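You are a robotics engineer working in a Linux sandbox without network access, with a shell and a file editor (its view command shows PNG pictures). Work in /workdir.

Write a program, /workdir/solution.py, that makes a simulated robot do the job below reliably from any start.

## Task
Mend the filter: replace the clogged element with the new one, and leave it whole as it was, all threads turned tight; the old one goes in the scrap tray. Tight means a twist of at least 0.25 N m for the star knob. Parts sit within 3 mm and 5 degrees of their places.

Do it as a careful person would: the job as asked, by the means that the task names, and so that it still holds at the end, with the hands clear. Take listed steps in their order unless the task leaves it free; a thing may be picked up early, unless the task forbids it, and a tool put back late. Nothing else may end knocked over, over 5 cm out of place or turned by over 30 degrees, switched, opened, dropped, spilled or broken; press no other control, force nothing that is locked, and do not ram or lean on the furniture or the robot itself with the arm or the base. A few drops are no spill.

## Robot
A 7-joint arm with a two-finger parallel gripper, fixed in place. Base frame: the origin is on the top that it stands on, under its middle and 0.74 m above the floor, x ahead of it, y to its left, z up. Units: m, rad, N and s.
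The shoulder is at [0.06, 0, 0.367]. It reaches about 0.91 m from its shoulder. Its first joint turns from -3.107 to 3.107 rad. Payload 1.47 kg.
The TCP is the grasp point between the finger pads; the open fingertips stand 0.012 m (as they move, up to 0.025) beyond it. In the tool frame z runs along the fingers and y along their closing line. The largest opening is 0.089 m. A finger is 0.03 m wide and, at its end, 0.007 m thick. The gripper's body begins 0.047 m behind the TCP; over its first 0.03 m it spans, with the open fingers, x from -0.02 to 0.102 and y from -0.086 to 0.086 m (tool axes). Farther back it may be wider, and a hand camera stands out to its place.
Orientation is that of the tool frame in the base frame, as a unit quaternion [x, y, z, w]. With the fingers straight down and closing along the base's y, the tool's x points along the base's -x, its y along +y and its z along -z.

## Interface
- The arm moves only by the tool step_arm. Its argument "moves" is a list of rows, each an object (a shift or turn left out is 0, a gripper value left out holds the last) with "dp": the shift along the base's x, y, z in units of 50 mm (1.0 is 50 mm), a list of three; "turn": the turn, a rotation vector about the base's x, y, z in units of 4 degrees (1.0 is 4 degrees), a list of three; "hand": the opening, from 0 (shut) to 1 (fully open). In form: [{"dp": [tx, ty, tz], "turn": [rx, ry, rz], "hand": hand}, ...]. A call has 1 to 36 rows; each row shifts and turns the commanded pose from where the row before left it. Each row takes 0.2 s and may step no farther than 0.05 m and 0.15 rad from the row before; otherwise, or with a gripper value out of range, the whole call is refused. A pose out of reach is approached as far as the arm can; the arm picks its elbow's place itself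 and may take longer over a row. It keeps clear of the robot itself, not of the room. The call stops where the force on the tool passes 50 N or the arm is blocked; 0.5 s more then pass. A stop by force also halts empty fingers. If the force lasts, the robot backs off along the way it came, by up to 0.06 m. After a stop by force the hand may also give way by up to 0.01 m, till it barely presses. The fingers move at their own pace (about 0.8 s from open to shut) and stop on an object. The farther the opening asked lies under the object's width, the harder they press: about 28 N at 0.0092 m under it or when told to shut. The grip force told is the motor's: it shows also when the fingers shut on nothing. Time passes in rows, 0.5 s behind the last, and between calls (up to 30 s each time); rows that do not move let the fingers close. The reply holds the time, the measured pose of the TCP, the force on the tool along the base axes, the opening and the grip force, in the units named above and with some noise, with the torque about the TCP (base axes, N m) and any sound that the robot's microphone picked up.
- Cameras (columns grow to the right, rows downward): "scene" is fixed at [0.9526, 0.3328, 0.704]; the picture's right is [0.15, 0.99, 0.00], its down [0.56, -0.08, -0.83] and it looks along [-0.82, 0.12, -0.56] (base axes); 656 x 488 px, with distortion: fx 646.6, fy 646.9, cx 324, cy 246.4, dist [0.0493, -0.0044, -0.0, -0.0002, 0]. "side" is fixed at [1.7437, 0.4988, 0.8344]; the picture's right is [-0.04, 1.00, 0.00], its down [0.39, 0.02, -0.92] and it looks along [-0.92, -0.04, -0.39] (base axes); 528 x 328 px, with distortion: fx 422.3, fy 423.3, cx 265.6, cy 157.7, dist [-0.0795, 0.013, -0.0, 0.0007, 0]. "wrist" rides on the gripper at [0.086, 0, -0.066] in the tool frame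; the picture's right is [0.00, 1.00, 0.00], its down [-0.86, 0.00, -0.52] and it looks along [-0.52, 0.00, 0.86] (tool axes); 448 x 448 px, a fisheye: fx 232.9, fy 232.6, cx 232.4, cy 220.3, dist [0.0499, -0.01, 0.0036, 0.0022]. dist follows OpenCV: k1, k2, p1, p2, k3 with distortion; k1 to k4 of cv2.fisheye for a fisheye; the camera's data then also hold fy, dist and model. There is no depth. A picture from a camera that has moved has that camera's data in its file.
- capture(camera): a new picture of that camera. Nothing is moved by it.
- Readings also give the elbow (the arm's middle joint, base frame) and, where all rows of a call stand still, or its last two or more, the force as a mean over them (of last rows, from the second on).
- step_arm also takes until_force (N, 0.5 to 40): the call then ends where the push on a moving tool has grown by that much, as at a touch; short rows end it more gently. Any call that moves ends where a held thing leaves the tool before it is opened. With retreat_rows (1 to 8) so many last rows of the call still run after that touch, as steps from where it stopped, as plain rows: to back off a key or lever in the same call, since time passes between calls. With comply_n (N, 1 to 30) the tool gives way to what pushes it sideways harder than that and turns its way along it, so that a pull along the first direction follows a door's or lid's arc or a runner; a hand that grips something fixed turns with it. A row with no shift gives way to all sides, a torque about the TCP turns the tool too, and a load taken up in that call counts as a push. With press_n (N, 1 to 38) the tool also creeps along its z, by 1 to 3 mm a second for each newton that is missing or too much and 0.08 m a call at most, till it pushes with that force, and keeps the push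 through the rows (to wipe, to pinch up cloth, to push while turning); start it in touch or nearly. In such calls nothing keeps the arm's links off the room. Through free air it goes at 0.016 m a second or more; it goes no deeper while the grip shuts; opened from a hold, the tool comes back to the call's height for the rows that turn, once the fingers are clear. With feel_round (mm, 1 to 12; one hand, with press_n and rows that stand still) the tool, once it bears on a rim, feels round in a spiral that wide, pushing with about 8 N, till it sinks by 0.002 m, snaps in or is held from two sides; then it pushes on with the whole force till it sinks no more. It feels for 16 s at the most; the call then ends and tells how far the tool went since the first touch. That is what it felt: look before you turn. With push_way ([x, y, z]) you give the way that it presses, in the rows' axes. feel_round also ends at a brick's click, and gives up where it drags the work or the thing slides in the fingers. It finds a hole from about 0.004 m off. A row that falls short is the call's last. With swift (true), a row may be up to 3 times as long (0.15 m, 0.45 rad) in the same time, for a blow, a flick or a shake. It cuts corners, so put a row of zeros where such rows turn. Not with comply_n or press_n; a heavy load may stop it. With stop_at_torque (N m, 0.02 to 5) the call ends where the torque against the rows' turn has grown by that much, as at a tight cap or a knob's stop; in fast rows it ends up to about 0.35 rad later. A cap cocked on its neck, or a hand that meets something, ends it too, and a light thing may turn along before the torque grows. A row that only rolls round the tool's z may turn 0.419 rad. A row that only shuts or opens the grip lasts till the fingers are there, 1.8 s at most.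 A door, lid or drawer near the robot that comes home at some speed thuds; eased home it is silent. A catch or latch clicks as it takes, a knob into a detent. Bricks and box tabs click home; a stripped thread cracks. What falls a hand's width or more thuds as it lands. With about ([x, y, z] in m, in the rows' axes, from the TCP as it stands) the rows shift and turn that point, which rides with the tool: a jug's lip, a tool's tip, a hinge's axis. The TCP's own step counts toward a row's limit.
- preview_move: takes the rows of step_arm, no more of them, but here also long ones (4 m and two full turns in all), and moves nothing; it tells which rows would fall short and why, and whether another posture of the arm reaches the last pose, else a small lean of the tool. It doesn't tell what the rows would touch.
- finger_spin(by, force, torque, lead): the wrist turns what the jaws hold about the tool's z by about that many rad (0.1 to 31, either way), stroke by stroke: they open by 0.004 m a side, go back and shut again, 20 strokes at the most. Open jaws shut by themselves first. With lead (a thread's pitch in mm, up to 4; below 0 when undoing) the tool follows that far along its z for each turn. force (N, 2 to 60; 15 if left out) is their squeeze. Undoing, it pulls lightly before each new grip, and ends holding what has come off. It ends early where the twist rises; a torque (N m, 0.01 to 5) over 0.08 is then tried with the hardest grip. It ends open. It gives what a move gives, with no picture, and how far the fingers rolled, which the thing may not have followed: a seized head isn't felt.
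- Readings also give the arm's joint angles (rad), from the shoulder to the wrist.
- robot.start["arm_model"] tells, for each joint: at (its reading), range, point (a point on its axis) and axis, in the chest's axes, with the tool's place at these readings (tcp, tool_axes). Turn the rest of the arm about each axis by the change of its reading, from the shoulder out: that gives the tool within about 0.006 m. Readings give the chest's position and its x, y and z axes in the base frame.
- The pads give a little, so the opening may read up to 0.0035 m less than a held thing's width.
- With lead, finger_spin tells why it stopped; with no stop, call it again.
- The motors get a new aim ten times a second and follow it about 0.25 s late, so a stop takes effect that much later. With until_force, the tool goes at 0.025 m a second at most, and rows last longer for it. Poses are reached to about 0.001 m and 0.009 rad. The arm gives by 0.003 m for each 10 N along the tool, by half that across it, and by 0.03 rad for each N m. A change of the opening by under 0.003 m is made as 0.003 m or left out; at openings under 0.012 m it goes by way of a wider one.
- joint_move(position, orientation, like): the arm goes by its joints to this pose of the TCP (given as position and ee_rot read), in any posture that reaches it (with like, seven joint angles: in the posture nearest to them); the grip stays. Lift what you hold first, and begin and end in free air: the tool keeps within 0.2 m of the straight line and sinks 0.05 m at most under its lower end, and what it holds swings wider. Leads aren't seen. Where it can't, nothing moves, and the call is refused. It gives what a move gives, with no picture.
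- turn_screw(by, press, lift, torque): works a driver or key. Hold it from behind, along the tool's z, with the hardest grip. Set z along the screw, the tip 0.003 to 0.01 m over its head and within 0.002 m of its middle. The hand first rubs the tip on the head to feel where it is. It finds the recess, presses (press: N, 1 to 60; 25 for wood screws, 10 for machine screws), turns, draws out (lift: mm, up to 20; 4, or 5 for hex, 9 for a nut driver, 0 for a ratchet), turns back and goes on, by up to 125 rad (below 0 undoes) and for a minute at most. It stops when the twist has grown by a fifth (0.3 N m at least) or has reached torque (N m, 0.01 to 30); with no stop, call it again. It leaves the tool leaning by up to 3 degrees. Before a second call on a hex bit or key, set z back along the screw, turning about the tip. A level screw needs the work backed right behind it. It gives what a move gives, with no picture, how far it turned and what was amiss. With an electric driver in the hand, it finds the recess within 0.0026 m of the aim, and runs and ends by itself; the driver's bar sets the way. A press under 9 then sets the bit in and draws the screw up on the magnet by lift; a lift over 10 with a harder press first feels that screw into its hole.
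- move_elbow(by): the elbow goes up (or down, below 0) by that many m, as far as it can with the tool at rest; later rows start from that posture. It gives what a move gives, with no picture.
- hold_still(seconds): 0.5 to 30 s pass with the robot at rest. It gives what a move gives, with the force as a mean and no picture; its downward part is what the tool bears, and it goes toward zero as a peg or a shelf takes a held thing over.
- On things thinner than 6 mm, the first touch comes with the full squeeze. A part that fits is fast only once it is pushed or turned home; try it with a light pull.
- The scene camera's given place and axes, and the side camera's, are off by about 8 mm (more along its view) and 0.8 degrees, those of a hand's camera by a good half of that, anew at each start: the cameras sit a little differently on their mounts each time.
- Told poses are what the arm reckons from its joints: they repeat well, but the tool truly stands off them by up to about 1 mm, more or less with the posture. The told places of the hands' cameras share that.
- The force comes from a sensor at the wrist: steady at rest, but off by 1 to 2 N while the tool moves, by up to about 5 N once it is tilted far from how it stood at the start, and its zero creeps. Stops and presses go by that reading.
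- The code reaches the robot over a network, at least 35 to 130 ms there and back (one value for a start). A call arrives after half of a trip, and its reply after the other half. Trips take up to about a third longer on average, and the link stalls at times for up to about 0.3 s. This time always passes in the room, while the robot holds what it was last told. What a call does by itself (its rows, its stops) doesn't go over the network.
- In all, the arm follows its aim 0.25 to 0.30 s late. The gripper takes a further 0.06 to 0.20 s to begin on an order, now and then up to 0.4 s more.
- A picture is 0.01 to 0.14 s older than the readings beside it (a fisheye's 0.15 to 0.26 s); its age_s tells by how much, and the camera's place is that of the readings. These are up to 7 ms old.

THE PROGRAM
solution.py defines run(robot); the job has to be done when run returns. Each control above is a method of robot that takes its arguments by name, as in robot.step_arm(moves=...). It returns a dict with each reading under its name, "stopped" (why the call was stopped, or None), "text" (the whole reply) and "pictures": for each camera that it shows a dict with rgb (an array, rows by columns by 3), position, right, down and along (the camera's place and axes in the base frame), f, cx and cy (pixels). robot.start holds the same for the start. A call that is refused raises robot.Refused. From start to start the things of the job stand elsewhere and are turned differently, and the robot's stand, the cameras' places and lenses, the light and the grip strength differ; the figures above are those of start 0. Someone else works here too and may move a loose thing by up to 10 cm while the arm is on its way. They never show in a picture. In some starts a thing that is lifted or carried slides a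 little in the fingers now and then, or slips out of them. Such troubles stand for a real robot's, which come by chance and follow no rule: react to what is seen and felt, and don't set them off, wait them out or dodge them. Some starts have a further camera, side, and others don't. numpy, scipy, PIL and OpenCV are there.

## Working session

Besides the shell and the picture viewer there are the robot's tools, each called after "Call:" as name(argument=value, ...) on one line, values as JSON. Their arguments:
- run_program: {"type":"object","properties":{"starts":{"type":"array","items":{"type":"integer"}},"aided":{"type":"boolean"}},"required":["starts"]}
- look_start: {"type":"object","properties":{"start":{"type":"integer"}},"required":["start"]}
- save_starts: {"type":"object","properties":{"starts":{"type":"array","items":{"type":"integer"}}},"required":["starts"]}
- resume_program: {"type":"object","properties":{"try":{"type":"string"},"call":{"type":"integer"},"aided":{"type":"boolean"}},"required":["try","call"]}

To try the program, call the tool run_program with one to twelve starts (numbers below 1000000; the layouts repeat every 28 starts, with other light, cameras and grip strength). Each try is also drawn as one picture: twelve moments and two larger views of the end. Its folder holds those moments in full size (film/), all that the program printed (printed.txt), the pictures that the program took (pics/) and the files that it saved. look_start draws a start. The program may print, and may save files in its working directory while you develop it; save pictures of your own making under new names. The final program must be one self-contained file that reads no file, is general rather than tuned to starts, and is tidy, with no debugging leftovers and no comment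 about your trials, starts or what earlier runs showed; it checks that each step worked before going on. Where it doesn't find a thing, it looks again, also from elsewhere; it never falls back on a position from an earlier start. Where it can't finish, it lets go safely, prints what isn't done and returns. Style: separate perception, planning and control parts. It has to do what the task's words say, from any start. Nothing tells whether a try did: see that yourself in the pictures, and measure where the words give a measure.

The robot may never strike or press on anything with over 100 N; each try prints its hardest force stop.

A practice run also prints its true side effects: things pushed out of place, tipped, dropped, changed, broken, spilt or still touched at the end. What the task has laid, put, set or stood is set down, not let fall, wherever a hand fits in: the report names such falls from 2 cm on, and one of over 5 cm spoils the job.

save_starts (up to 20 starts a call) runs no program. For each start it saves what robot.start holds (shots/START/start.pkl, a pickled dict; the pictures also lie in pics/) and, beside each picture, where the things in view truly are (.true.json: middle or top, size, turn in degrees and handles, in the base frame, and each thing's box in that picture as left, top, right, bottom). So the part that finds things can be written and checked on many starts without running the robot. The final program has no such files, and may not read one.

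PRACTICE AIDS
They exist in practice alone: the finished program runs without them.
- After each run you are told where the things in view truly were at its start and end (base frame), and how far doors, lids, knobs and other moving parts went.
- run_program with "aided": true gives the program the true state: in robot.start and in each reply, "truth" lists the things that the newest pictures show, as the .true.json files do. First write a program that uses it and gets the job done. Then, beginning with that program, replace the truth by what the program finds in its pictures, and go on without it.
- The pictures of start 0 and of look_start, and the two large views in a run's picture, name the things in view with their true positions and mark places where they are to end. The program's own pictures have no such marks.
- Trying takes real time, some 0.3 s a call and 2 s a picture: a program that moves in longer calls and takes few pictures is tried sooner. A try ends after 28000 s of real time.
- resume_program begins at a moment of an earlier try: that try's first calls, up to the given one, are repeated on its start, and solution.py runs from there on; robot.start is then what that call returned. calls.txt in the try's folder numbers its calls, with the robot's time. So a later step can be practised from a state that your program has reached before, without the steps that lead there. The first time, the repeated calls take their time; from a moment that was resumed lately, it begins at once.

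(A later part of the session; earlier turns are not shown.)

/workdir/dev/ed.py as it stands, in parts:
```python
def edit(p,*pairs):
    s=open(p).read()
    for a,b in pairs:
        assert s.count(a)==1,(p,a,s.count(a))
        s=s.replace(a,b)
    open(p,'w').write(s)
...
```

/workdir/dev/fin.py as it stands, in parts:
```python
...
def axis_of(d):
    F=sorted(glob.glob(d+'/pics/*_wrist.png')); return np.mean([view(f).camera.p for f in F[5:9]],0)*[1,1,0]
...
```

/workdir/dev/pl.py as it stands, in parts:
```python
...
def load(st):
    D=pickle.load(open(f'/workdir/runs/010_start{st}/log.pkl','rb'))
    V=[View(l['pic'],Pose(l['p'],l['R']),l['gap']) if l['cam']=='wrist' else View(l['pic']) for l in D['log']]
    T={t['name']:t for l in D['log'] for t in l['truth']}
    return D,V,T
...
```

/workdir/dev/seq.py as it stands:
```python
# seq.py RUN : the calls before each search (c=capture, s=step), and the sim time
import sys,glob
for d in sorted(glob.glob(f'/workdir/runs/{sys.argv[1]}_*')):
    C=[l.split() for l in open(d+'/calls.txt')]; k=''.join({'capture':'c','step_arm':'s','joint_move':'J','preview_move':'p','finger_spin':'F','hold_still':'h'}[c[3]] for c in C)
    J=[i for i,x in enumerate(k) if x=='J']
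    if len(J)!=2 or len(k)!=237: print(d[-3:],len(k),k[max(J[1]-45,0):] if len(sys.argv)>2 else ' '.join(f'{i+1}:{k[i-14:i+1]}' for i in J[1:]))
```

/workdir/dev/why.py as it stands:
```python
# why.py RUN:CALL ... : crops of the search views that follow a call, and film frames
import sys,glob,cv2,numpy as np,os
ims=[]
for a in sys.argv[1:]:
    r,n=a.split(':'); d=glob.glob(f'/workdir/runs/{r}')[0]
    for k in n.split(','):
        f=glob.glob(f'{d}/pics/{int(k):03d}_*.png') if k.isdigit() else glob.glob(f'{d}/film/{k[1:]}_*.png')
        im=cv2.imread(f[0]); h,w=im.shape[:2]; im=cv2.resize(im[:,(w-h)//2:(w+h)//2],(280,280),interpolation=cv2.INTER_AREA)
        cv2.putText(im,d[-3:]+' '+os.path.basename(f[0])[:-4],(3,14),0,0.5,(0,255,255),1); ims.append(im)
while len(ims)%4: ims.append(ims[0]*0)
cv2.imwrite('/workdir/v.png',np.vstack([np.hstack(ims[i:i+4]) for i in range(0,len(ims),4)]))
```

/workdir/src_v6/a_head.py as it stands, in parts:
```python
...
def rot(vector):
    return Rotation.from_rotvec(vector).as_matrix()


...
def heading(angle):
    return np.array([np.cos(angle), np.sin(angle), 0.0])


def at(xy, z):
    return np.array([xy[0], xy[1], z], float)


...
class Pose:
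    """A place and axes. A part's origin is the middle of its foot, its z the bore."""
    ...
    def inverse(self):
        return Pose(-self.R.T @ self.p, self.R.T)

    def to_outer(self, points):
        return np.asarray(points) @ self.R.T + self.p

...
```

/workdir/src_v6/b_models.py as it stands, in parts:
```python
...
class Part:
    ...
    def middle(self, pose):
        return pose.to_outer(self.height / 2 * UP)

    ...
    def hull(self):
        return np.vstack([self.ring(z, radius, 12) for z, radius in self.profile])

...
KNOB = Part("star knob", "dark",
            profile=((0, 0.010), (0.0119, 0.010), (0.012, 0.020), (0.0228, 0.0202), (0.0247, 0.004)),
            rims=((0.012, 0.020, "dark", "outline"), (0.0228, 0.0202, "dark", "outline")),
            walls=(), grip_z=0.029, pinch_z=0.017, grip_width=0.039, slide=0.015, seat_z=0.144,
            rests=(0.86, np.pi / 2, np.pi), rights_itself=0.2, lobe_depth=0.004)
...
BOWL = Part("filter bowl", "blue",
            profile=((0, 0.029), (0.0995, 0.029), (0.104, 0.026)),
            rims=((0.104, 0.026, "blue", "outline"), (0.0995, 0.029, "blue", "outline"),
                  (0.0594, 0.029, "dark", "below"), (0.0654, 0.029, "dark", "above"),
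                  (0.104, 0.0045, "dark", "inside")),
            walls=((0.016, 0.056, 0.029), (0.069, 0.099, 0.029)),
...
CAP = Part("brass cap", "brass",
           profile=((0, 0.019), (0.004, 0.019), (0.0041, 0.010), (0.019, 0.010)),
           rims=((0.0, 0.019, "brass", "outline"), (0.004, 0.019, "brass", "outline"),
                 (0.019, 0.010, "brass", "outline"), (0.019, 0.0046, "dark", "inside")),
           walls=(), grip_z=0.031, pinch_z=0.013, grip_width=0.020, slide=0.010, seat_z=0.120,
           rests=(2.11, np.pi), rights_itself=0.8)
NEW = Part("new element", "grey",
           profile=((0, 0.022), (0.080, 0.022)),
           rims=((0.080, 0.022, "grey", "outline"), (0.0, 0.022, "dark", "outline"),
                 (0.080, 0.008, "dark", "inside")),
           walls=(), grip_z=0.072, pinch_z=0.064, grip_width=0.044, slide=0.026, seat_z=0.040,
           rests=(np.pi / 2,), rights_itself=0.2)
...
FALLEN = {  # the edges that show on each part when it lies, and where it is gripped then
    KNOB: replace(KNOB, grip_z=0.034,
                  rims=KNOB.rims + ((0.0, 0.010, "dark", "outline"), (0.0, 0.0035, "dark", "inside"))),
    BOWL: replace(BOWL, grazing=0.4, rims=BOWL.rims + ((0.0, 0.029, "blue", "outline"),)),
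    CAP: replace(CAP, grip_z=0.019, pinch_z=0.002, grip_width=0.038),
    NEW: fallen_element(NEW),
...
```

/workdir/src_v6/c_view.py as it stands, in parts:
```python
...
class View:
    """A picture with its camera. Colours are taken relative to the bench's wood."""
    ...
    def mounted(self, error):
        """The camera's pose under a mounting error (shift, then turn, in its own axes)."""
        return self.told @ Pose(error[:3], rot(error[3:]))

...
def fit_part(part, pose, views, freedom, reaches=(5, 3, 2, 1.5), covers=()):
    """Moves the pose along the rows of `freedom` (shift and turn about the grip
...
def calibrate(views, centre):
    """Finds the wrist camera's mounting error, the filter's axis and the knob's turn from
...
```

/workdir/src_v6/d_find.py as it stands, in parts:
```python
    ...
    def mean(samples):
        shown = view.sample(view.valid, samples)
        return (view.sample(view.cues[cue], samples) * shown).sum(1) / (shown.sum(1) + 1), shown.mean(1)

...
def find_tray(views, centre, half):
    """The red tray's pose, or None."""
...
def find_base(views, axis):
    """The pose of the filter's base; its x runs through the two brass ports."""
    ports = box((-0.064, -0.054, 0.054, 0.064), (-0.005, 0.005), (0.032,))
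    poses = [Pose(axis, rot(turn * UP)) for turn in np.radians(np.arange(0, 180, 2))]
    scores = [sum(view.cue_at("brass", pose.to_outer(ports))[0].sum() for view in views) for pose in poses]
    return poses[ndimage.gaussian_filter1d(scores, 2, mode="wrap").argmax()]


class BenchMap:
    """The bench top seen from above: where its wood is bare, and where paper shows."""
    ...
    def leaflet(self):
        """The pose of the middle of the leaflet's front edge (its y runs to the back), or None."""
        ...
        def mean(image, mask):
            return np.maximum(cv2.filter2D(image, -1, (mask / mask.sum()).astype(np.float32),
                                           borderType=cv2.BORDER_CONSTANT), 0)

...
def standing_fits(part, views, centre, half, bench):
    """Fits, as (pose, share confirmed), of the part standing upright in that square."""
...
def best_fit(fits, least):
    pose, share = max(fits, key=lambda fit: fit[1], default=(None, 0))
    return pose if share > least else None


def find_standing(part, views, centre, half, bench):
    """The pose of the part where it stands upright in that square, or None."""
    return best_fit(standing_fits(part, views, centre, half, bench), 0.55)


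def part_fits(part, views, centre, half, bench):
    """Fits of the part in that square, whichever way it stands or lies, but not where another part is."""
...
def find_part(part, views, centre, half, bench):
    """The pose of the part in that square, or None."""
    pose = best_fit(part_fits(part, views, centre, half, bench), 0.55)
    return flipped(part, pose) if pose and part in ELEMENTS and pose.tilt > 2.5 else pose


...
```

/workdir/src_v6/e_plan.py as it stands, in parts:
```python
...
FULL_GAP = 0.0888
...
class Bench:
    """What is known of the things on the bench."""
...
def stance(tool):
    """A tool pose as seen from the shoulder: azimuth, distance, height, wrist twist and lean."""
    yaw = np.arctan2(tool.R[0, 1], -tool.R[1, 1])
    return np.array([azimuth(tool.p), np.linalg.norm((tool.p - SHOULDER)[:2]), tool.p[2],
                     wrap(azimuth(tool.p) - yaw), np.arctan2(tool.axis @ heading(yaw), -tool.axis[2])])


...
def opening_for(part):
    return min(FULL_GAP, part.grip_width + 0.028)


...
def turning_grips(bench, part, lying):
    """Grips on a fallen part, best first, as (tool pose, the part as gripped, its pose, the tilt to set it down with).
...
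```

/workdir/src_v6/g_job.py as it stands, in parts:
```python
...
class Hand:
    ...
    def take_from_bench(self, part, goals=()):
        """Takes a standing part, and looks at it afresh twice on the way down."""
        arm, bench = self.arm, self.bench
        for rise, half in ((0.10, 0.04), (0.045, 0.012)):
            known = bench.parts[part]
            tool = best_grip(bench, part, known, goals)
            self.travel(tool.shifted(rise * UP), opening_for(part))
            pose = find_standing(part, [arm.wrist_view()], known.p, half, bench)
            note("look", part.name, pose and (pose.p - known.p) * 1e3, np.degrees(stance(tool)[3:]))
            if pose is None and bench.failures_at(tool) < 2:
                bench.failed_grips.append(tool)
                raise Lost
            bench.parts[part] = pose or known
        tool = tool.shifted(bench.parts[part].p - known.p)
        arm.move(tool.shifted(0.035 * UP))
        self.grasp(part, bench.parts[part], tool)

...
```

View /workdir/v.png

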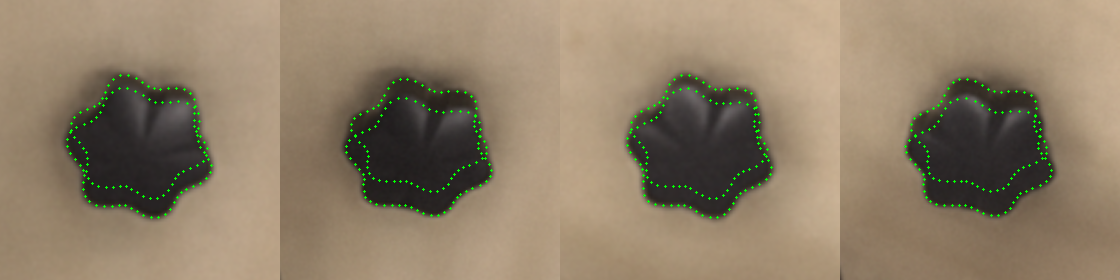

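```bash
cd /workdir && sed -n 99,186p src/c_view.py
```

```text
def model_edges(part, pose, view, covers=()):
    """The part's edges that the camera can see: points, tangents and a point on
    the side where the cue is high (all in the part's frame), and the cues."""
    eye = pose.to_inner(view.camera.p)
    points, tangents, inner, cues, outline = [], [], [], [], []

    def add(where, along, towards, cue, in_outline):
        points.append(where), tangents.append(along), inner.append(towards)
        cues.extend([cue] * len(where)), outline.extend([in_outline] * len(where))

    for z, radius, cue, side in part.rims:
        ring = part.ring(z, radius, 72 if radius > 0.015 else 36)
        towards = {"below": ring - 0.001 * UP, "above": ring + 0.001 * UP}.get(side, ring * [0.95, 0.95, 1])
        along = unit(np.roll(ring, -1, 0) - np.roll(ring, 1, 0))
        facing = (unit(eye - ring) * np.cross(along, UP)).sum(1) >= (part.grazing if side in ("below", "above") else -2)
        add(ring[facing], along[facing], towards[facing], cue, side == "outline")
    for low, high, radius in part.walls:
        if np.hypot(*eye[:2]) > 1.1 * radius:
            spread = np.arccos(radius / np.hypot(*eye[:2]))
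            for angle in np.arctan2(eye[1], eye[0]) + np.array([-spread, spread]):
                line = radius * heading(angle) + np.arange(low, high, 0.003)[:, None] * UP
                add(line, np.tile(UP, (len(line), 1)), line * [0.95, 0.95, 1], part.colour, False)
    points, tangents, inner = np.vstack(points), np.vstack(tangents), np.vstack(inner)
    steps = np.geomspace(0.0008, 0.12, 36)[:, None, None] * unit(eye - points)
    hidden = part.contains(points + steps, 0.00015).any(0)
    hidden |= np.array(outline) & part.contains(points - steps, 0.00015).any(0)
    for other, other_pose in covers:
        hidden |= other.contains(other_pose.to_inner(pose.to_outer(points + steps)), -0.0015).any(0)
    return points[~hidden], tangents[~hidden], inner[~hidden], np.array(cues)[~hidden]


def match_edges(part, pose, view, reach, covers=()):
    """Finds the picture's edge within `reach` pixels of each model edge point.
    Gives the points (part frame), their edge pixels, the normals, and how many were sought."""
    points, tangents, inner, cues = model_edges(part, pose, view, covers)
    pixels = view.project(pose.to_outer(points))
    along = unit(view.project(pose.to_outer(points + 1e-4 * tangents)) - pixels)
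    normals = along[:, ::-1] * [1, -1]
    normals *= np.sign(((pixels - view.project(pose.to_outer(inner))) * normals).sum(1))[:, None]
    offsets = np.arange(-reach - 1.5, reach + 1.6, 0.5)
    lines = pixels[:, None] + offsets[:, None] * normals[:, None]
    shown = view.sample(view.valid, lines[:, np.abs(offsets) <= 2]).min(1) > 0.99
    points, pixels, normals, lines, cues = (x[shown] for x in (points, pixels, normals, lines, cues))
    if len(points) == 0:
        return points, pixels, normals, 0
    slope = ndimage.gaussian_filter1d(view.sample(view.rgb, lines), 1.4, axis=1, order=1, mode="nearest")
    strength = np.linalg.norm(slope, axis=-1)
    fall = np.ones_like(strength)
    for cue in set(cues) - {"any"}:
        values = view.sample(view.levels[cue], lines[cues == cue])
        fall[cues == cue] = ramp(-ndimage.gaussian_filter1d(values, 2, axis=1, order=1, mode="nearest"), 0, 0.015)
    merit = strength * fall * np.exp(-0.5 * (offsets / (reach + 1)) ** 2) * (view.sample(view.valid, lines) > 0.99)
    peaks = (strength[:, 1:-1] >= strength[:, :-2]) & (strength[:, 1:-1] > strength[:, 2:])
    merit = merit[:, 1:-1] * peaks * (np.abs(offsets[1:-1]) <= reach)
    rows, best = np.arange(len(points)), merit.argmax(1) + 1
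    before, top, after = (strength[rows, best + i] for i in (-1, 0, 1))
    found = merit.max(1) > 2.0
    shift = offsets[best] + 0.25 * (after - before) / np.maximum(2 * top - before - after, 1e-6)
    return points[found], (pixels + shift[:, None] * normals)[found], normals[found], len(points)


def edge_errors(view, pose, match, camera=None):
    points, pixels, normals, _ = match
    return ((view.project(pose.to_outer(points), camera) - pixels) * normals).sum(1)


def fit_part(part, pose, views, freedom, reaches=(5, 3, 2, 1.5), covers=()):
    """Moves the pose along the rows of `freedom` (shift and turn about the grip
    point, each scaled to its likely size) till the edges fit the pictures.
    Gives the pose and the share of its edges that the pictures confirm."""
    pivot, freedom = pose.to_outer(part.pinch_z * UP), np.atleast_2d(freedom)

    def moved(x):
        change = x @ freedom
        turn = rot(change[3:])
        return Pose(pivot + change[:3] + turn @ (pose.p - pivot), turn @ pose.R)

    def errors(x):
        return np.concatenate([edge_errors(v, moved(x), m) for v, m in zip(views, matches)] + [0.5 * x])

    x = np.zeros(len(freedom))
    for reach in reaches:
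        matches = [match_edges(part, moved(x), view, reach, covers) for view in views]
        if sum(len(m[0]) for m in matches) < 8:
            return pose, 0.0
        x = least_squares(errors, x, loss="cauchy", f_scale=max(0.4, reach / 4), max_nfev=15).x
    return moved(x), float((np.abs(errors(x)[:-len(x)]) < 0.8).sum() / sum(m[3] for m in matches))
```

```bash
cd /workdir && cat > dev/close.py <<'E'
# shares of the two looks before each grip from the bench, in unaided runs; and of the same search in a shifted window
import sys; A=sys.argv; sys.argv=['x']
exec(open('/workdir/dev/fin.py').read())
from multiprocessing import Pool
def wview(f,e=np.zeros(6),gap=FULL_GAP):
    p=json.load(open(f[:-4]+'.json')); p['rgb']=cv2.imread(f)[...,::-1]
    v=View(p,Pose(np.array([0.086,0,-0.066]),np.array([[0,1,0],[-0.857,0,-0.515],[-0.515,0,0.857]]).T),gap); v.camera=v.mounted(e); return v
def one(d):
    F=sorted(glob.glob(d+'/pics/*_wrist.png'))
    if len(F)!=25: return []
    V=[wview(f) for f in F[1:9]]; e,k,sh=calibrate(V,axis_of(d)); b=Bench(find_base(V[:4],at(k.p,0)),None,None); out=[]
    for i,part in enumerate((NEW,CAP,BOWL,KNOB)):
        row=[]
        for f,half in zip(F[17+2*i:19+2*i],(0.04,0.012)):
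            v=wview(f,e,opening_for(part)); tool=v.told@Pose(np.array([0.086,0,-0.066]),np.array([[0,1,0],[-0.857,0,-0.515],[-0.515,0,0.857]]).T).inverse()
            c=at(tool.p+(part.grip_z-part.pinch_z)*tool.axis,0)
            row.append(max(s for q,s in standing_fits(part,[v],c,half,b)))
        wrong=[max(s for q,s in standing_fits(part,[v],c+0.05*heading(a),0.012,b)) for a in np.arange(4)*np.pi/2+0.5]
        out.append((part.name,*row,max(wrong)))
    return out
R=sum(Pool(2).map(one,sorted(sum((glob.glob(f'/workdir/runs/{r}_*') for r in A[1:]),[]))),[])
for n in dict.fromkeys(r[0] for r in R):
    X=np.array([r[1:] for r in R if r[0]==n]); print(n,len(X),'far',np.sort(X[:,0])[:4].round(2),'close',np.sort(X[:,1])[:8].round(2),'median %.2f'%np.median(X[:,1]),'wrong',np.sort(X[:,2])[-4:].round(2))
E
time OMP_NUM_THREADS=1 OPENBLAS_NUM_THREADS=1 python3 dev/close.py 041 042 044 048
```

```text
new element 33 far [0.81 0.84 0.87 0.87] close [0.7  0.73 0.77 0.79 0.81 0.82 0.85 0.86] median 0.90 wrong [0.2  0.2  0.22 0.22]
brass cap 33 far [0.91 0.91 0.91 0.93] close [0.86 0.86 0.87 0.88 0.88 0.89 0.89 0.89] median 0.92 wrong [0.17 0.18 0.18 0.26]
filter bowl 33 far [0.8  0.8  0.81 0.82] close [0.75 0.83 0.84 0.85 0.85 0.87 0.87 0.88] median 0.90 wrong [0.15 0.17 0.17 0.19]
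star knob 33 far [0.7  0.71 0.74 0.76] close [0.58 0.58 0.59 0.59 0.6  0.62 0.62 0.62] median 0.67 wrong [0. 0. 0. 0.]
real	0m57.068s
user	1m41.904s
sys	0m1.266s
```

```bash
cd /workdir && python3 - <<'E'
exec(open('dev/ed.py').read())
edit('src/d_find.py',
('''def find_standing(part, views, centre, half, bench):''','''def find_standing(part, views, centre, half, bench, least=CONFIRMED):'''),
('''    return best_fit(standing_fits(part, views, centre, half, bench), 0.55)''','''    return best_fit(standing_fits(part, views, centre, half, bench), least)'''),
('''    pose = best_fit(part_fits(part, views, centre, half, bench), 0.55)''','''    pose = best_fit(part_fits(part, views, centre, half, bench), CONFIRMED)'''))
edit('src/g_job.py',
("for rise, half in ((0.10, 0.04), (0.045, 0.012)):","for rise, half, least in ((0.10, 0.04, CONFIRMED), (0.045, 0.012, CONFIRMED_CLOSE)):"),
("known.p, half, bench)","known.p, half, bench, least)"))
E
sed -n 1,16p src/c_view.py
```

```text
# ---------------------------------------------------------------------------
# Perception
# ---------------------------------------------------------------------------

# How far a fit may move a part: rows of shift (m) and turn (rad), each of its likely size.
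ON_BENCH = np.diag([0.005, 0.005, 0, 0, 0, 0.5])[[0, 1, 5]]
ON_ROD = np.diag([0.0005, 0.0005, 0.005, 0.01, 0.01, 0.5])
TUMBLED = np.diag([0.005, 0.005, 0.0005, 0.03, 0.03, 0.3])


def ramp(x, low, high):
    return np.clip((x - low) / (high - low), 0, 1)


class View:
```

```bash
cd /workdir && python3 - <<'E'
exec(open('dev/ed.py').read())
edit('src/c_view.py',
("TUMBLED = np.diag([0.005, 0.005, 0.0005, 0.03, 0.03, 0.3])\n","""TUMBLED = np.diag([0.005, 0.005, 0.0005, 0.03, 0.03, 0.3])

# The share of a part's edges that the pictures have to confirm; from close by, the model's small errors count more.
CONFIRMED, CONFIRMED_CLOSE = 0.55, 0.42
"""))
E
python3 dev/build.py && md5sum solution.py && rm -rf src_v7 && cp -r src src_v7 && awk 'length>120{print FNR": "length}' solution.py; grep -c -E "note\(|truth|open\(|pickle" solution.py; python3 -c "exec(open('solution.py').read()); print('imports ok')"
```

```text
1718 lines
31099e5075bc771c0758c7e491077669  solution.py
0
imports ok
```

Call:
run_program(starts=[247,249,250,251,252,253,254,255,256,257,258,259])

```text
start 247: the program ran to its end; ended at 468 s after 237 calls; force stops 0; side effects: none; picture: runs/049_start247/film.png
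truly, at the start (base frame, m): new element middle [0.418, 0.616, 0.04], turned -47.0 degrees; filter bowl middle [0.226, 0.552, 0.092], turned 45.0 degrees; star knob middle [0.226, 0.552, 0.156], turned 45.0 degrees; scrap tray top [0.056, 0.41, 0.004], turned 45.0 degrees; scrap tray middle [0.056, 0.41, 0.018], turned 45.0 degrees
truly, at the end (base frame, m): new element middle [0.226, 0.551, 0.08], turned -33.0 degrees; filter bowl middle [0.226, 0.551, 0.092], turned 44.0 degrees; star knob middle [0.226, 0.552, 0.156], turned 25.0 degrees; clogged element middle [0.058, 0.415, 0.044], turned 62.0 degrees; scrap tray top [0.056, 0.41, 0.004], turned 45.0 degrees; scrap tray middle [0.056, 0.41, 0.018], turned 45.0 degrees; coolant filter leaflet middle [-0.048, 0.667, 0.133], turned 29.0 degrees
The star knob bears a twist of 0.66 N m.
The filter is mended.

start 249: the program ran to its end; ended at 457 s after 239 calls; force stops 0; side effects: none; picture: runs/049_start249/film.png
truly, at the start (base frame, m): new element middle [0.605, -0.34, 0.04], turned 179.0 degrees; filter bowl middle [0.481, -0.226, 0.092], turned -45.0 degrees; star knob middle [0.481, -0.226, 0.156], turned -45.0 degrees; scrap tray top [0.339, -0.057, 0.004], turned -45.0 degrees; scrap tray middle [0.339, -0.057, 0.018], turned -45.0 degrees; coolant filter leaflet middle [0.61, 0.09, 0.133], turned -53.0 degrees
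truly, at the end (base frame, m): new element middle [0.481, -0.226, 0.08], turned -177.0 degrees; filter bowl middle [0.48, -0.226, 0.092], turned -45.0 degrees; star knob middle [0.481, -0.226, 0.156], turned -78.0 degrees; clogged element middle [0.342, -0.06, 0.044], turned -28.0 degrees; scrap tray top [0.339, -0.057, 0.004], turned -45.0 degrees; scrap tray middle [0.339, -0.057, 0.018], turned -45.0 degrees; coolant filter leaflet middle [0.61, 0.09, 0.133], turned -53.0 degrees
The star knob bears a twist of 0.71 N m.
The filter is mended.

start 250: the program ran to its end; ended at 494 s after 253 calls; force stops 0; side effects: none; picture: runs/049_start250/film.png
truly, at the start (base frame, m): new element middle [0.513, 0.325, 0.04], turned 55.0 degrees; filter bowl middle [0.438, 0.41, 0.092], turned 45.0 degrees; star knob middle [0.438, 0.41, 0.156], turned 45.0 degrees; scrap tray top [0.269, 0.269, 0.004], turned 45.0 degrees
truly, at the end (base frame, m): new element middle [0.439, 0.41, 0.08], turned 66.0 degrees; filter bowl middle [0.439, 0.41, 0.092], turned 41.0 degrees; star knob middle [0.438, 0.41, 0.156], turned 0.0 degrees; clogged element middle [0.27, 0.271, 0.044], turned 37.0 degrees; scrap tray top [0.269, 0.269, 0.004], turned 45.0 degrees; scrap tray middle [0.269, 0.269, 0.018], turned 45.0 degrees; coolant filter leaflet middle [0.092, 0.6, 0.133], turned 47.0 degrees
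The star knob bears a twist of 0.57 N m.
The filter is mended.

start 251: the program ran to its end; ended at 447 s after 237 calls; force stops 0; side effects: none; picture: runs/049_start251/film.png
truly, at the start (base frame, m): new element middle [0.491, 0.534, 0.04], turned -86.0 degrees; filter bowl middle [0.368, 0.481, 0.092], turned 45.0 degrees; star knob middle [0.368, 0.481, 0.156], turned 45.0 degrees; scrap tray top [0.198, 0.339, 0.004], turned 45.0 degrees
truly, at the end (base frame, m): new element middle [0.368, 0.481, 0.08], turned -78.0 degrees; filter bowl middle [0.368, 0.482, 0.092], turned 46.0 degrees; star knob middle [0.368, 0.481, 0.156], turned 8.0 degrees; clogged element middle [0.199, 0.345, 0.044], turned 55.0 degrees; scrap tray top [0.198, 0.339, 0.004], turned 45.0 degrees; coolant filter leaflet middle [0.193, 0.712, 0.133], turned 60.0 degrees; scrap tray middle [0.198, 0.339, 0.018], turned 45.0 degrees
The star knob bears a twist of 0.56 N m.
The filter is mended.

start 252: the program ran to its end; ended at 730 s after 387 calls; force stops 0; side effects: none; picture: runs/049_start252/film.png
truly, at the start (base frame, m): new element middle [0.395, 0.638, 0.04], turned 67.0 degrees; filter bowl middle [0.297, 0.552, 0.092], turned 45.0 degrees; star knob middle [0.297, 0.552, 0.156], turned 45.0 degrees; scrap tray top [0.127, 0.41, 0.004], turned 45.0 degrees; scrap tray middle [0.127, 0.41, 0.018], turned 45.0 degrees
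truly, at the end (base frame, m): new element middle [0.297, 0.551, 0.08], turned 71.0 degrees; filter bowl middle [0.297, 0.551, 0.092], turned 130.0 degrees; star knob middle [0.297, 0.552, 0.156], turned 18.0 degrees; clogged element middle [0.113, 0.416, 0.044], turned 91.0 degrees; scrap tray top [0.11, 0.417, 0.004], turned 50.0 degrees; scrap tray middle [0.11, 0.417, 0.018], turned 50.0 degrees; coolant filter leaflet middle [0.015, 0.674, 0.133], turned 27.0 degrees
The star knob bears a twist of 0.62 N m.
The filter is mended.

start 253: the program ran to its end; ended at 527 s after 277 calls; force stops 0; side effects: none; picture: runs/049_start253/film.png
truly, at the start (base frame, m): new element middle [0.177, -0.686, 0.04], turned -46.0 degrees; filter bowl middle [0.23, -0.55, 0.092], turned -90.0 degrees; star knob middle [0.23, -0.55, 0.156], turned -90.0 degrees; scrap tray top [0.25, -0.33, 0.004], turned -90.0 degrees
truly, at the end (base frame, m): new element middle [0.23, -0.55, 0.08], turned -39.0 degrees; filter bowl middle [0.23, -0.551, 0.092], turned -89.0 degrees; star knob middle [0.23, -0.55, 0.156], turned 162.0 degrees; clogged element middle [0.253, -0.333, 0.044], turned -76.0 degrees; scrap tray top [0.25, -0.33, 0.004], turned -90.0 degrees; scrap tray middle [0.25, -0.33, 0.018], turned -90.0 degrees; coolant filter leaflet middle [0.603, -0.427, 0.133], turned -97.0 degrees
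The star knob bears a twist of 0.64 N m.
The filter is mended.

start 254: the program ran to its end; ended at 510 s after 254 calls; force stops 0; side effects: none; picture: runs/049_start254/film.png
truly, at the start (base frame, m): new element middle [0.311, -0.602, 0.04], turned 130.0 degrees; filter bowl middle [0.18, -0.6, 0.092], turned -90.0 degrees; star knob middle [0.18, -0.6, 0.156], turned -90.0 degrees; scrap tray top [0.2, -0.38, 0.004], turned -90.0 degrees; scrap tray middle [0.2, -0.38, 0.018], turned -90.0 degrees
truly, at the end (base frame, m): new element middle [0.18, -0.601, 0.08], turned 119.0 degrees; filter bowl middle [0.18, -0.599, 0.092], turned -89.0 degrees; star knob middle [0.18, -0.6, 0.156], turned -127.0 degrees; clogged element middle [0.202, -0.383, 0.044], turned -81.0 degrees; scrap tray top [0.2, -0.38, 0.004], turned -90.0 degrees; scrap tray middle [0.2, -0.38, 0.018], turned -90.0 degrees; coolant filter leaflet middle [0.538, -0.469, 0.133], turned -79.0 degrees
The star knob bears a twist of 0.60 N m.
The filter is mended.

start 255: the program ran to its end; ended at 464 s after 237 calls; force stops 0; side effects: none; picture: runs/049_start255/film.png
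truly, at the start (base frame, m): new element middle [0.642, -0.103, 0.04], turned -79.0 degrees; filter bowl middle [0.6, 0.08, 0.092], turned 0.0 degrees; star knob middle [0.6, 0.08, 0.156], turned 0.0 degrees; scrap tray top [0.38, 0.1, 0.004], turned 0.0 degrees; scrap tray middle [0.38, 0.1, 0.018], turned 0.0 degrees
truly, at the end (base frame, m): new element middle [0.6, 0.079, 0.08], turned -61.0 degrees; filter bowl middle [0.6, 0.079, 0.092], turned 0.0 degrees; star knob middle [0.6, 0.08, 0.156], turned -40.0 degrees; clogged element middle [0.386, 0.101, 0.044], turned 9.0 degrees; scrap tray top [0.38, 0.1, 0.004], turned 0.0 degrees; scrap tray middle [0.38, 0.1, 0.018], turned 0.0 degrees; coolant filter leaflet middle [0.468, 0.404, 0.133], turned 21.0 degrees
The star knob bears a twist of 0.54 N m.
The filter is mended.

start 256: the program ran to its end; ended at 490 s after 245 calls; force stops 0; side effects: none; picture: runs/049_start256/film.png
truly, at the start (base frame, m): new element middle [0.31, -0.637, 0.04], turned -56.0 degrees; filter bowl middle [0.23, -0.6, 0.092], turned -90.0 degrees; star knob middle [0.23, -0.6, 0.156], turned -90.0 degrees; scrap tray top [0.25, -0.38, 0.004], turned -90.0 degrees; scrap tray middle [0.25, -0.38, 0.018], turned -90.0 degrees
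truly, at the end (base frame, m): new element middle [0.231, -0.6, 0.08], turned -77.0 degrees; filter bowl middle [0.23, -0.6, 0.092], turned -88.0 degrees; star knob middle [0.23, -0.6, 0.156], turned 117.0 degrees; clogged element middle [0.251, -0.383, 0.044], turned -79.0 degrees; scrap tray top [0.25, -0.38, 0.004], turned -90.0 degrees; coolant filter leaflet middle [0.471, -0.7, 0.133], turned -95.0 degrees; scrap tray middle [0.25, -0.38, 0.018], turned -90.0 degrees
The star knob bears a twist of 0.53 N m.
The filter is mended.

start 257: the program ran to its end; ended at 439 s after 237 calls; force stops 0; side effects: none; picture: runs/049_start257/film.png
truly, at the start (base frame, m): new element middle [0.591, -0.337, 0.04], turned 165.0 degrees; filter bowl middle [0.445, -0.262, 0.092], turned -45.0 degrees; star knob middle [0.445, -0.262, 0.156], turned -45.0 degrees; scrap tray top [0.304, -0.092, 0.004], turned -45.0 degrees
truly, at the end (base frame, m): new element middle [0.446, -0.261, 0.08], turned 161.0 degrees; filter bowl middle [0.446, -0.262, 0.092], turned -45.0 degrees; star knob middle [0.445, -0.262, 0.156], turned -82.0 degrees; clogged element middle [0.307, -0.094, 0.044], turned -32.0 degrees; scrap tray top [0.304, -0.092, 0.004], turned -45.0 degrees; scrap tray middle [0.304, -0.092, 0.018], turned -45.0 degrees; coolant filter leaflet middle [0.607, 0.014, 0.133], turned -41.0 degrees
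The star knob bears a twist of 0.53 N m.
The filter is mended.

start 258: the program ran to its end; ended at 520 s after 265 calls; force stops 0; side effects: none; picture: runs/049_start258/film.png
truly, at the start (base frame, m): new element middle [0.192, 0.39, 0.04], turned 25.0 degrees; filter bowl middle [0.226, 0.481, 0.092], turned 45.0 degrees; star knob middle [0.226, 0.481, 0.156], turned 45.0 degrees; scrap tray top [0.057, 0.339, 0.004], turned 45.0 degrees; coolant filter leaflet middle [0.003, 0.714, 0.133], turned 39.0 degrees; scrap tray middle [0.057, 0.339, 0.018], turned 45.0 degrees
truly, at the end (base frame, m): new element middle [0.226, 0.481, 0.08], turned -6.0 degrees; filter bowl middle [0.225, 0.48, 0.092], turned 45.0 degrees; star knob middle [0.226, 0.481, 0.156], turned 170.0 degrees; clogged element middle [0.059, 0.342, 0.044], turned 64.0 degrees; scrap tray top [0.057, 0.339, 0.004], turned 45.0 degrees; scrap tray middle [0.057, 0.339, 0.018], turned 45.0 degrees; coolant filter leaflet middle [0.003, 0.714, 0.133], turned 39.0 degrees
The star knob bears a twist of 0.56 N m.
The filter is mended.

start 259: the program ran to its end; ended at 469 s after 239 calls; force stops 0; side effects: none; picture: runs/049_start259/film.png
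truly, at the start (base frame, m): new element middle [0.738, -0.303, 0.04], turned 78.0 degrees; filter bowl middle [0.552, -0.297, 0.092], turned -45.0 degrees; star knob middle [0.552, -0.297, 0.156], turned -45.0 degrees; scrap tray top [0.41, -0.127, 0.004], turned -45.0 degrees
truly, at the end (base frame, m): new element middle [0.552, -0.297, 0.08], turned 71.0 degrees; filter bowl middle [0.552, -0.297, 0.092], turned -45.0 degrees; star knob middle [0.552, -0.297, 0.156], turned -80.0 degrees; clogged element middle [0.412, -0.13, 0.044], turned -34.0 degrees; scrap tray top [0.41, -0.127, 0.004], turned -45.0 degrees; coolant filter leaflet middle [0.808, -0.16, 0.133], turned -45.0 degrees; scrap tray middle [0.41, -0.127, 0.018], turned -45.0 degrees
The star knob bears a twist of 0.52 N m.
The filter is mended.
```

```bash
cd /workdir; python3 dev/seq.py 049; python3 - <<'E'
C=[l.split() for l in open('/workdir/runs/049_start252/calls.txt')]; k=''.join({'capture':'c','step_arm':'s','joint_move':'J','preview_move':'p','finger_spin':'F','hold_still':'h'}[c[3]] for c in C); print(k[60:])
E
ls runs/049_start252/pics/*wrist.png | sed 's/.*\///;s/_wrist.png//' | tr '\n' ' '
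```

```text
249 239 118:ssssspscssssssJ
250 253 112:scssssssssssssJ 134:csssspscssssssJ
252 387 90:ssssssssspssssJ 101:sssJscscscscssJ 159:scsspscsspssssJ 170:sssJscscscscssJ 192:cpssspscssssssJ 226:ssssspscssssssJ 280:sssscscsssssssJ 302:cpssspscssssssJ
253 277 118:ssssspscssssssJ 155:sssscscsssssssJ 209:sssssscscsssssJ
254 254 118:ssssspscssssssJ 132:JscscscscscscsJ
256 245 124:ssssspscssssssJ
258 265 124:ssssspscssssssJ 161:sssscscsssssssJ
259 239 118:ssssspscssssssJ
sssssssssssspscssssssssspssssJscscscscssJscscscscpssspscsspscsspscsspscsspscsspscsspscsspscsspssssJscscscscssJscscscscpssspscssssssJscscscscsssspscssssssssspscssssssJscscscscscscsssssssssssssscscsssssssssssssscscsssssssJscscscscpssspscssssssJscscscscscscsssssssssssssscscssssssssssssssssssssssssssssssssssssssssssssssFsssssssss
000 005 007 010 012 014 017 019 021 094 115 117 119 121 127 129 131 134 142 148 153 158 164 169 175 180 191 193 196 198 204 206 208 210 218 228 230 233 235 243 256 266 268 270 272 274 276 293 295 311 313 324 326 328 330 338 347 349 351 353 356 358 374 376 
```

View /workdir/runs/049_start252/film.png

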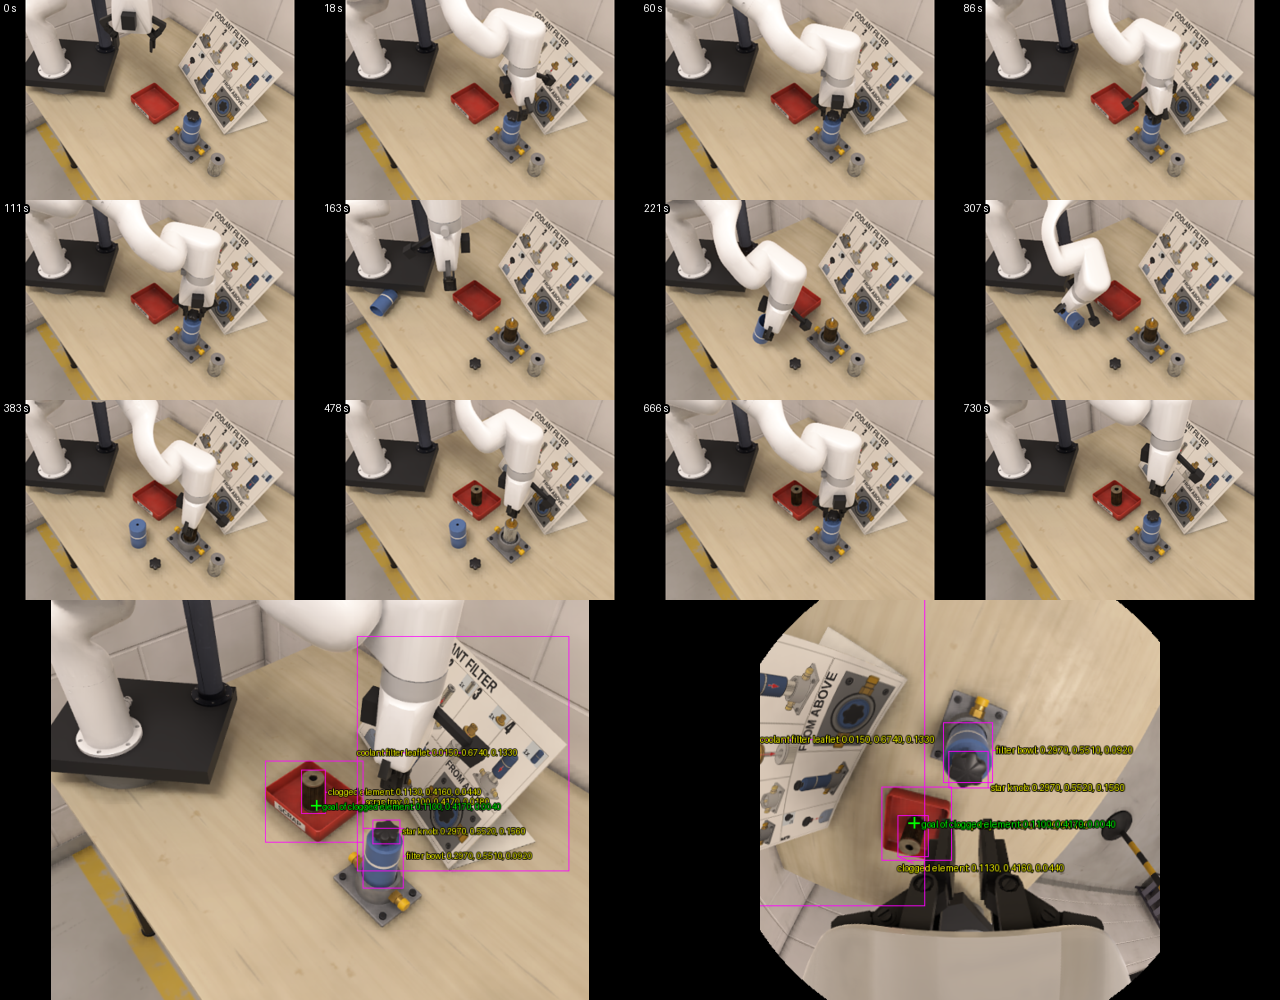

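```bash
cd /workdir && python3 dev/why.py 049_start252:127,134,142,148,180,191,204,218,f06,f07,324,338; sed -n 110,124p runs/049_start252/calls.txt | tr '\n' ';'; sed -n 145,160p runs/049_start252/calls.txt | tr '\n' ';'
```

```text
110 196.0 s preview_move;111 202.6 s step_arm;112 207.8 s step_arm;113 209.5 s step_arm;114 209.6 s preview_move;115 215.0 s step_arm;116 215.1 s capture;117 216.2 s step_arm;118 217.2 s step_arm;119 217.3 s preview_move;120 221.3 s step_arm;121 221.4 s capture;122 222.6 s step_arm;123 223.6 s step_arm;124 223.7 s preview_move;145 246.0 s step_arm;146 246.1 s capture;147 247.1 s step_arm;148 248.1 s step_arm;149 248.2 s preview_move;150 253.1 s step_arm;151 253.2 s capture;152 254.2 s step_arm;153 255.2 s step_arm;154 255.3 s preview_move;155 259.0 s step_arm;156 259.8 s step_arm;157 261.4 s step_arm;158 267.3 s step_arm;159 268.6 s joint_move;160 269.8 s step_arm;
```

View /workdir/v.png

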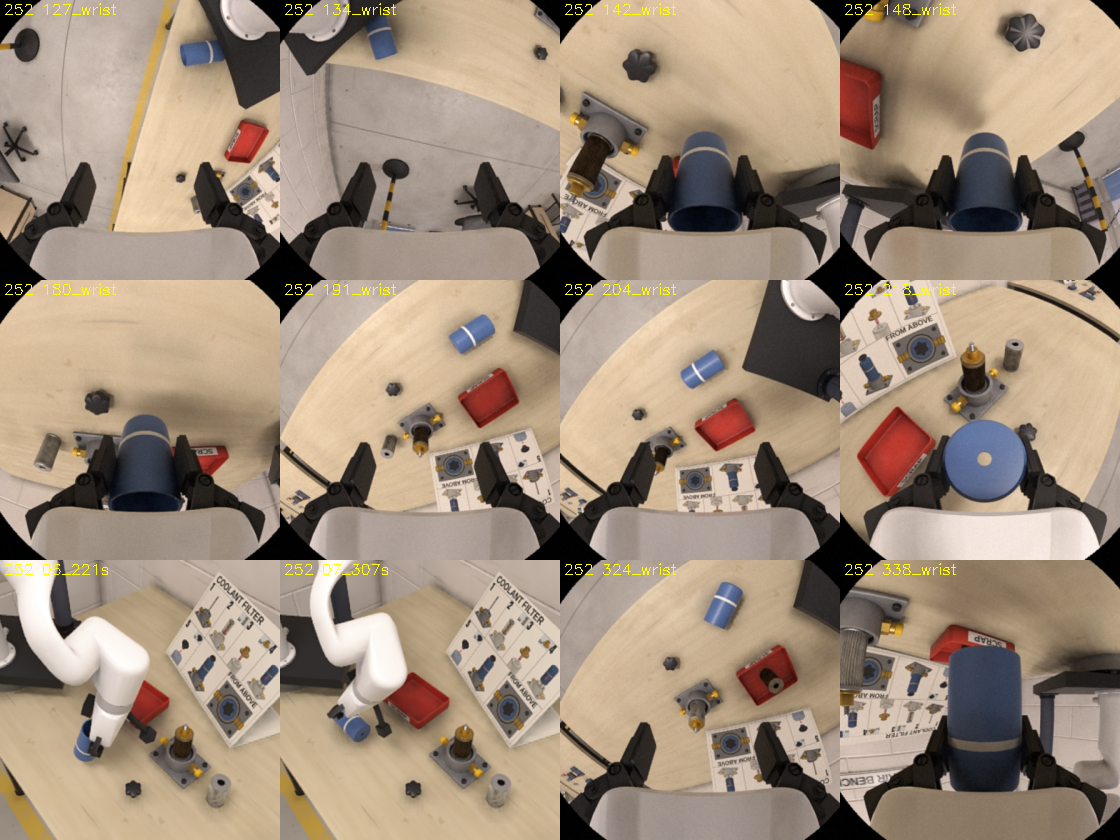

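```bash
cd /workdir && cat > /tmp/b.py <<'E'
import sys; A=sys.argv; sys.argv=['x']
exec(open('/workdir/dev/fin.py').read())
np.set_printoptions(precision=3,suppress=True)
M=Pose(np.array([0.086,0,-0.066]),np.array([[0,1,0],[-0.857,0,-0.515],[-0.515,0,0.857]]).T)
d='/workdir/runs/049_start252'
def wview(f,e=np.zeros(6),gap=FULL_GAP):
    if isinstance(f,int): f=f'{d}/pics/{f:03d}_wrist.png'
    p=json.load(open(f[:-4]+'.json')); p['rgb']=cv2.imread(f)[...,::-1]
    v=View(p,M,gap); v.camera=v.mounted(e); return v
F=sorted(glob.glob(d+'/pics/*_wrist.png'))
V=[wview(f) for f in F[1:9]]; e,k,sh=calibrate(V,axis_of(d)); ch=BenchMap(V[:4],k.p); b=Bench(find_base(V[:4],at(k.p,0)),ch,ch.leaflet())
b.tray=find_tray([wview(i,e) for i in (115,117,119,121)],k.p,0.5)
W=[wview(i,e) for i in (127,129,131,134)]; c=np.mean([w.camera.p for w in W],0)*[1,1,0]
pose=find_part(BOWL,W,c,0.15,b); print('lying',pose.p,pose.axis,BOWL.middle(pose)); b.parts={BOWL:pose}
G=turning_grips(b,FALLEN[BOWL],pose); print(len(G))
for tool,g,q,tilt in G[:8]:
    grip=tool.inverse()@q; print('pinch %.3f tilt %.0f'%(g.pinch_z,np.degrees(tilt)),np.degrees(stance(tool)[3:]),'grip',grip.p,grip.axis)
for i in (142,148,153,180,218,338):
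    v=wview(i,e,0.058); tool=v.told@M.inverse(); best=None
    for pin,ang in product((0.024,0.038,0.052,0.066,0.08),np.radians(np.arange(0,360,15))):
        R=rot([0,ang,0]); g=Pose(np.array([0,0,0.006])-pin*R[:,2],R); Y=tool.R[:,1]
        q,s=fit_part(FALLEN[BOWL],tool@g,[v],np.array([[*0.005*tool.R[:,0],0,0,0],[*0.005*tool.R[:,2],0,0,0],[0,0,0,*0.15*Y]]),(10,6,3,1.5))
        if best is None or s>best[0]: best=(s,q)
    grip=tool.inverse()@best[1]; print(i,'tcp',tool.p,np.degrees(stance(tool)[3:]),'share %.2f'%best[0],'grip',grip.p,grip.axis,'tilt %.0f'%np.degrees(best[1].tilt),'lowest %.3f'%best[1].to_outer(BOWL.hull())[:,2].min())
E
OMP_NUM_THREADS=1 python3 /tmp/b.py
```

```text
Traceback (most recent call last):
  File "/tmp/b.py", line 14, in <module>
    pose=find_part(BOWL,W,c,0.15,b); print('lying',pose.p,pose.axis,BOWL.middle(pose)); b.parts={BOWL:pose}
                                                   ^^^^^^
AttributeError: 'NoneType' object has no attribute 'p'
```

```bash
cd /workdir && python3 - <<'E'
s=open('/tmp/b.py').read()
s=s.replace("pose=find_part(BOWL,W,c,0.15,b);","""W1=[wview(i,e) for i in (115,117,119,121)]; c1=np.mean([w.camera.p for w in W1],0)*[1,1,0]; p1=find_part(BOWL,W1,c1,0.3,b); print(c1,c,p1.p,p1.axis)
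print([(BOWL.middle(q),q.axis,round(s,2)) for q,s in sorted(part_fits(BOWL,W,p1.p,0.08,b),key=lambda f:-f[1])[:4]])
pose=find_part(BOWL,W,p1.p,0.08,b);""")
open('/tmp/b.py','w').write(s)
E
OMP_NUM_THREADS=1 python3 /tmp/b.py
```

```text
[0.309 0.361 0.   ] [0.35  0.078 0.   ] [0.222 0.044 0.028] [-0.962  0.271  0.01 ]
[(array([0.172, 0.057, 0.029]), array([-0.961,  0.276, -0.   ]), 0.78), (array([0.171, 0.057, 0.028]), array([-0.962,  0.273,  0.021]), 0.76), (array([0.172, 0.057, 0.03 ]), array([-0.961,  0.272, -0.048]), 0.74), (array([0.172, 0.056, 0.027]), array([ 0.964, -0.256,  0.076]), 0.43)]
lying [0.222 0.042 0.029] [-0.961  0.276 -0.   ] [0.172 0.057 0.029]
15
pinch 0.024 tilt 90 [ 39.318 -15.   ] grip [ 0.023  0.014 -0.   ] [-0.966 -0.     0.259]
pinch 0.024 tilt 90 [ 39.203 -20.   ] grip [ 0.023  0.014 -0.002] [-0.94  -0.     0.342]
pinch 0.024 tilt 90 [ 39.092 -25.   ] grip [ 0.022  0.014 -0.004] [-0.906 -0.     0.423]
pinch 0.024 tilt 90 [ 38.986 -30.   ] grip [ 0.021  0.014 -0.006] [-0.866 -0.     0.5  ]
pinch 0.024 tilt 90 [-141.014   30.   ] grip [-0.021 -0.014 -0.006] [ 0.866 -0.     0.5  ]
pinch 0.024 tilt 90 [ 38.885 -35.   ] grip [ 0.02   0.014 -0.008] [-0.819 -0.     0.574]
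pinch 0.024 tilt 90 [-141.115   35.   ] grip [-0.02  -0.014 -0.008] [ 0.819 -0.     0.574]
pinch 0.024 tilt 90 [-141.209   40.   ] grip [-0.018 -0.014 -0.009] [ 0.766 -0.     0.643]
142 tcp [0.338 0.37  0.133] [ 56.722 -14.953] share 0.86 grip [-0.022  0.    -0.018] [-0.036 -0.     0.999] tilt 163 lowest 0.049
148 tcp [0.343 0.361 0.134] [-27.922 -15.222] share 0.94 grip [-0.02   0.    -0.021] [-0.047  0.     0.999] tilt 162 lowest 0.052
153 tcp [0.265 0.358 0.134] [-56.616 -15.01 ] share 0.73 grip [-0.024  0.    -0.018] [-0.036  0.     0.999] tilt 163 lowest 0.051
180 tcp [0.382 0.363 0.134] [ 86.297 -15.239] share 0.80 grip [-0.022  0.    -0.024] [-0.039  0.     0.999] tilt 162 lowest 0.056
218 tcp [0.308 0.368 0.183] [-30.17   54.988] share 1.00 grip [ 0.055  0.    -0.091] [-0.443 -0.     0.896] tilt 151 lowest 0.176
338 tcp [0.313 0.371 0.168] [ 59.336 -56.733] share 0.95 grip [ 0.054 -0.     0.044] [-0.811 -0.    -0.585] tilt 3 lowest 0.097
```

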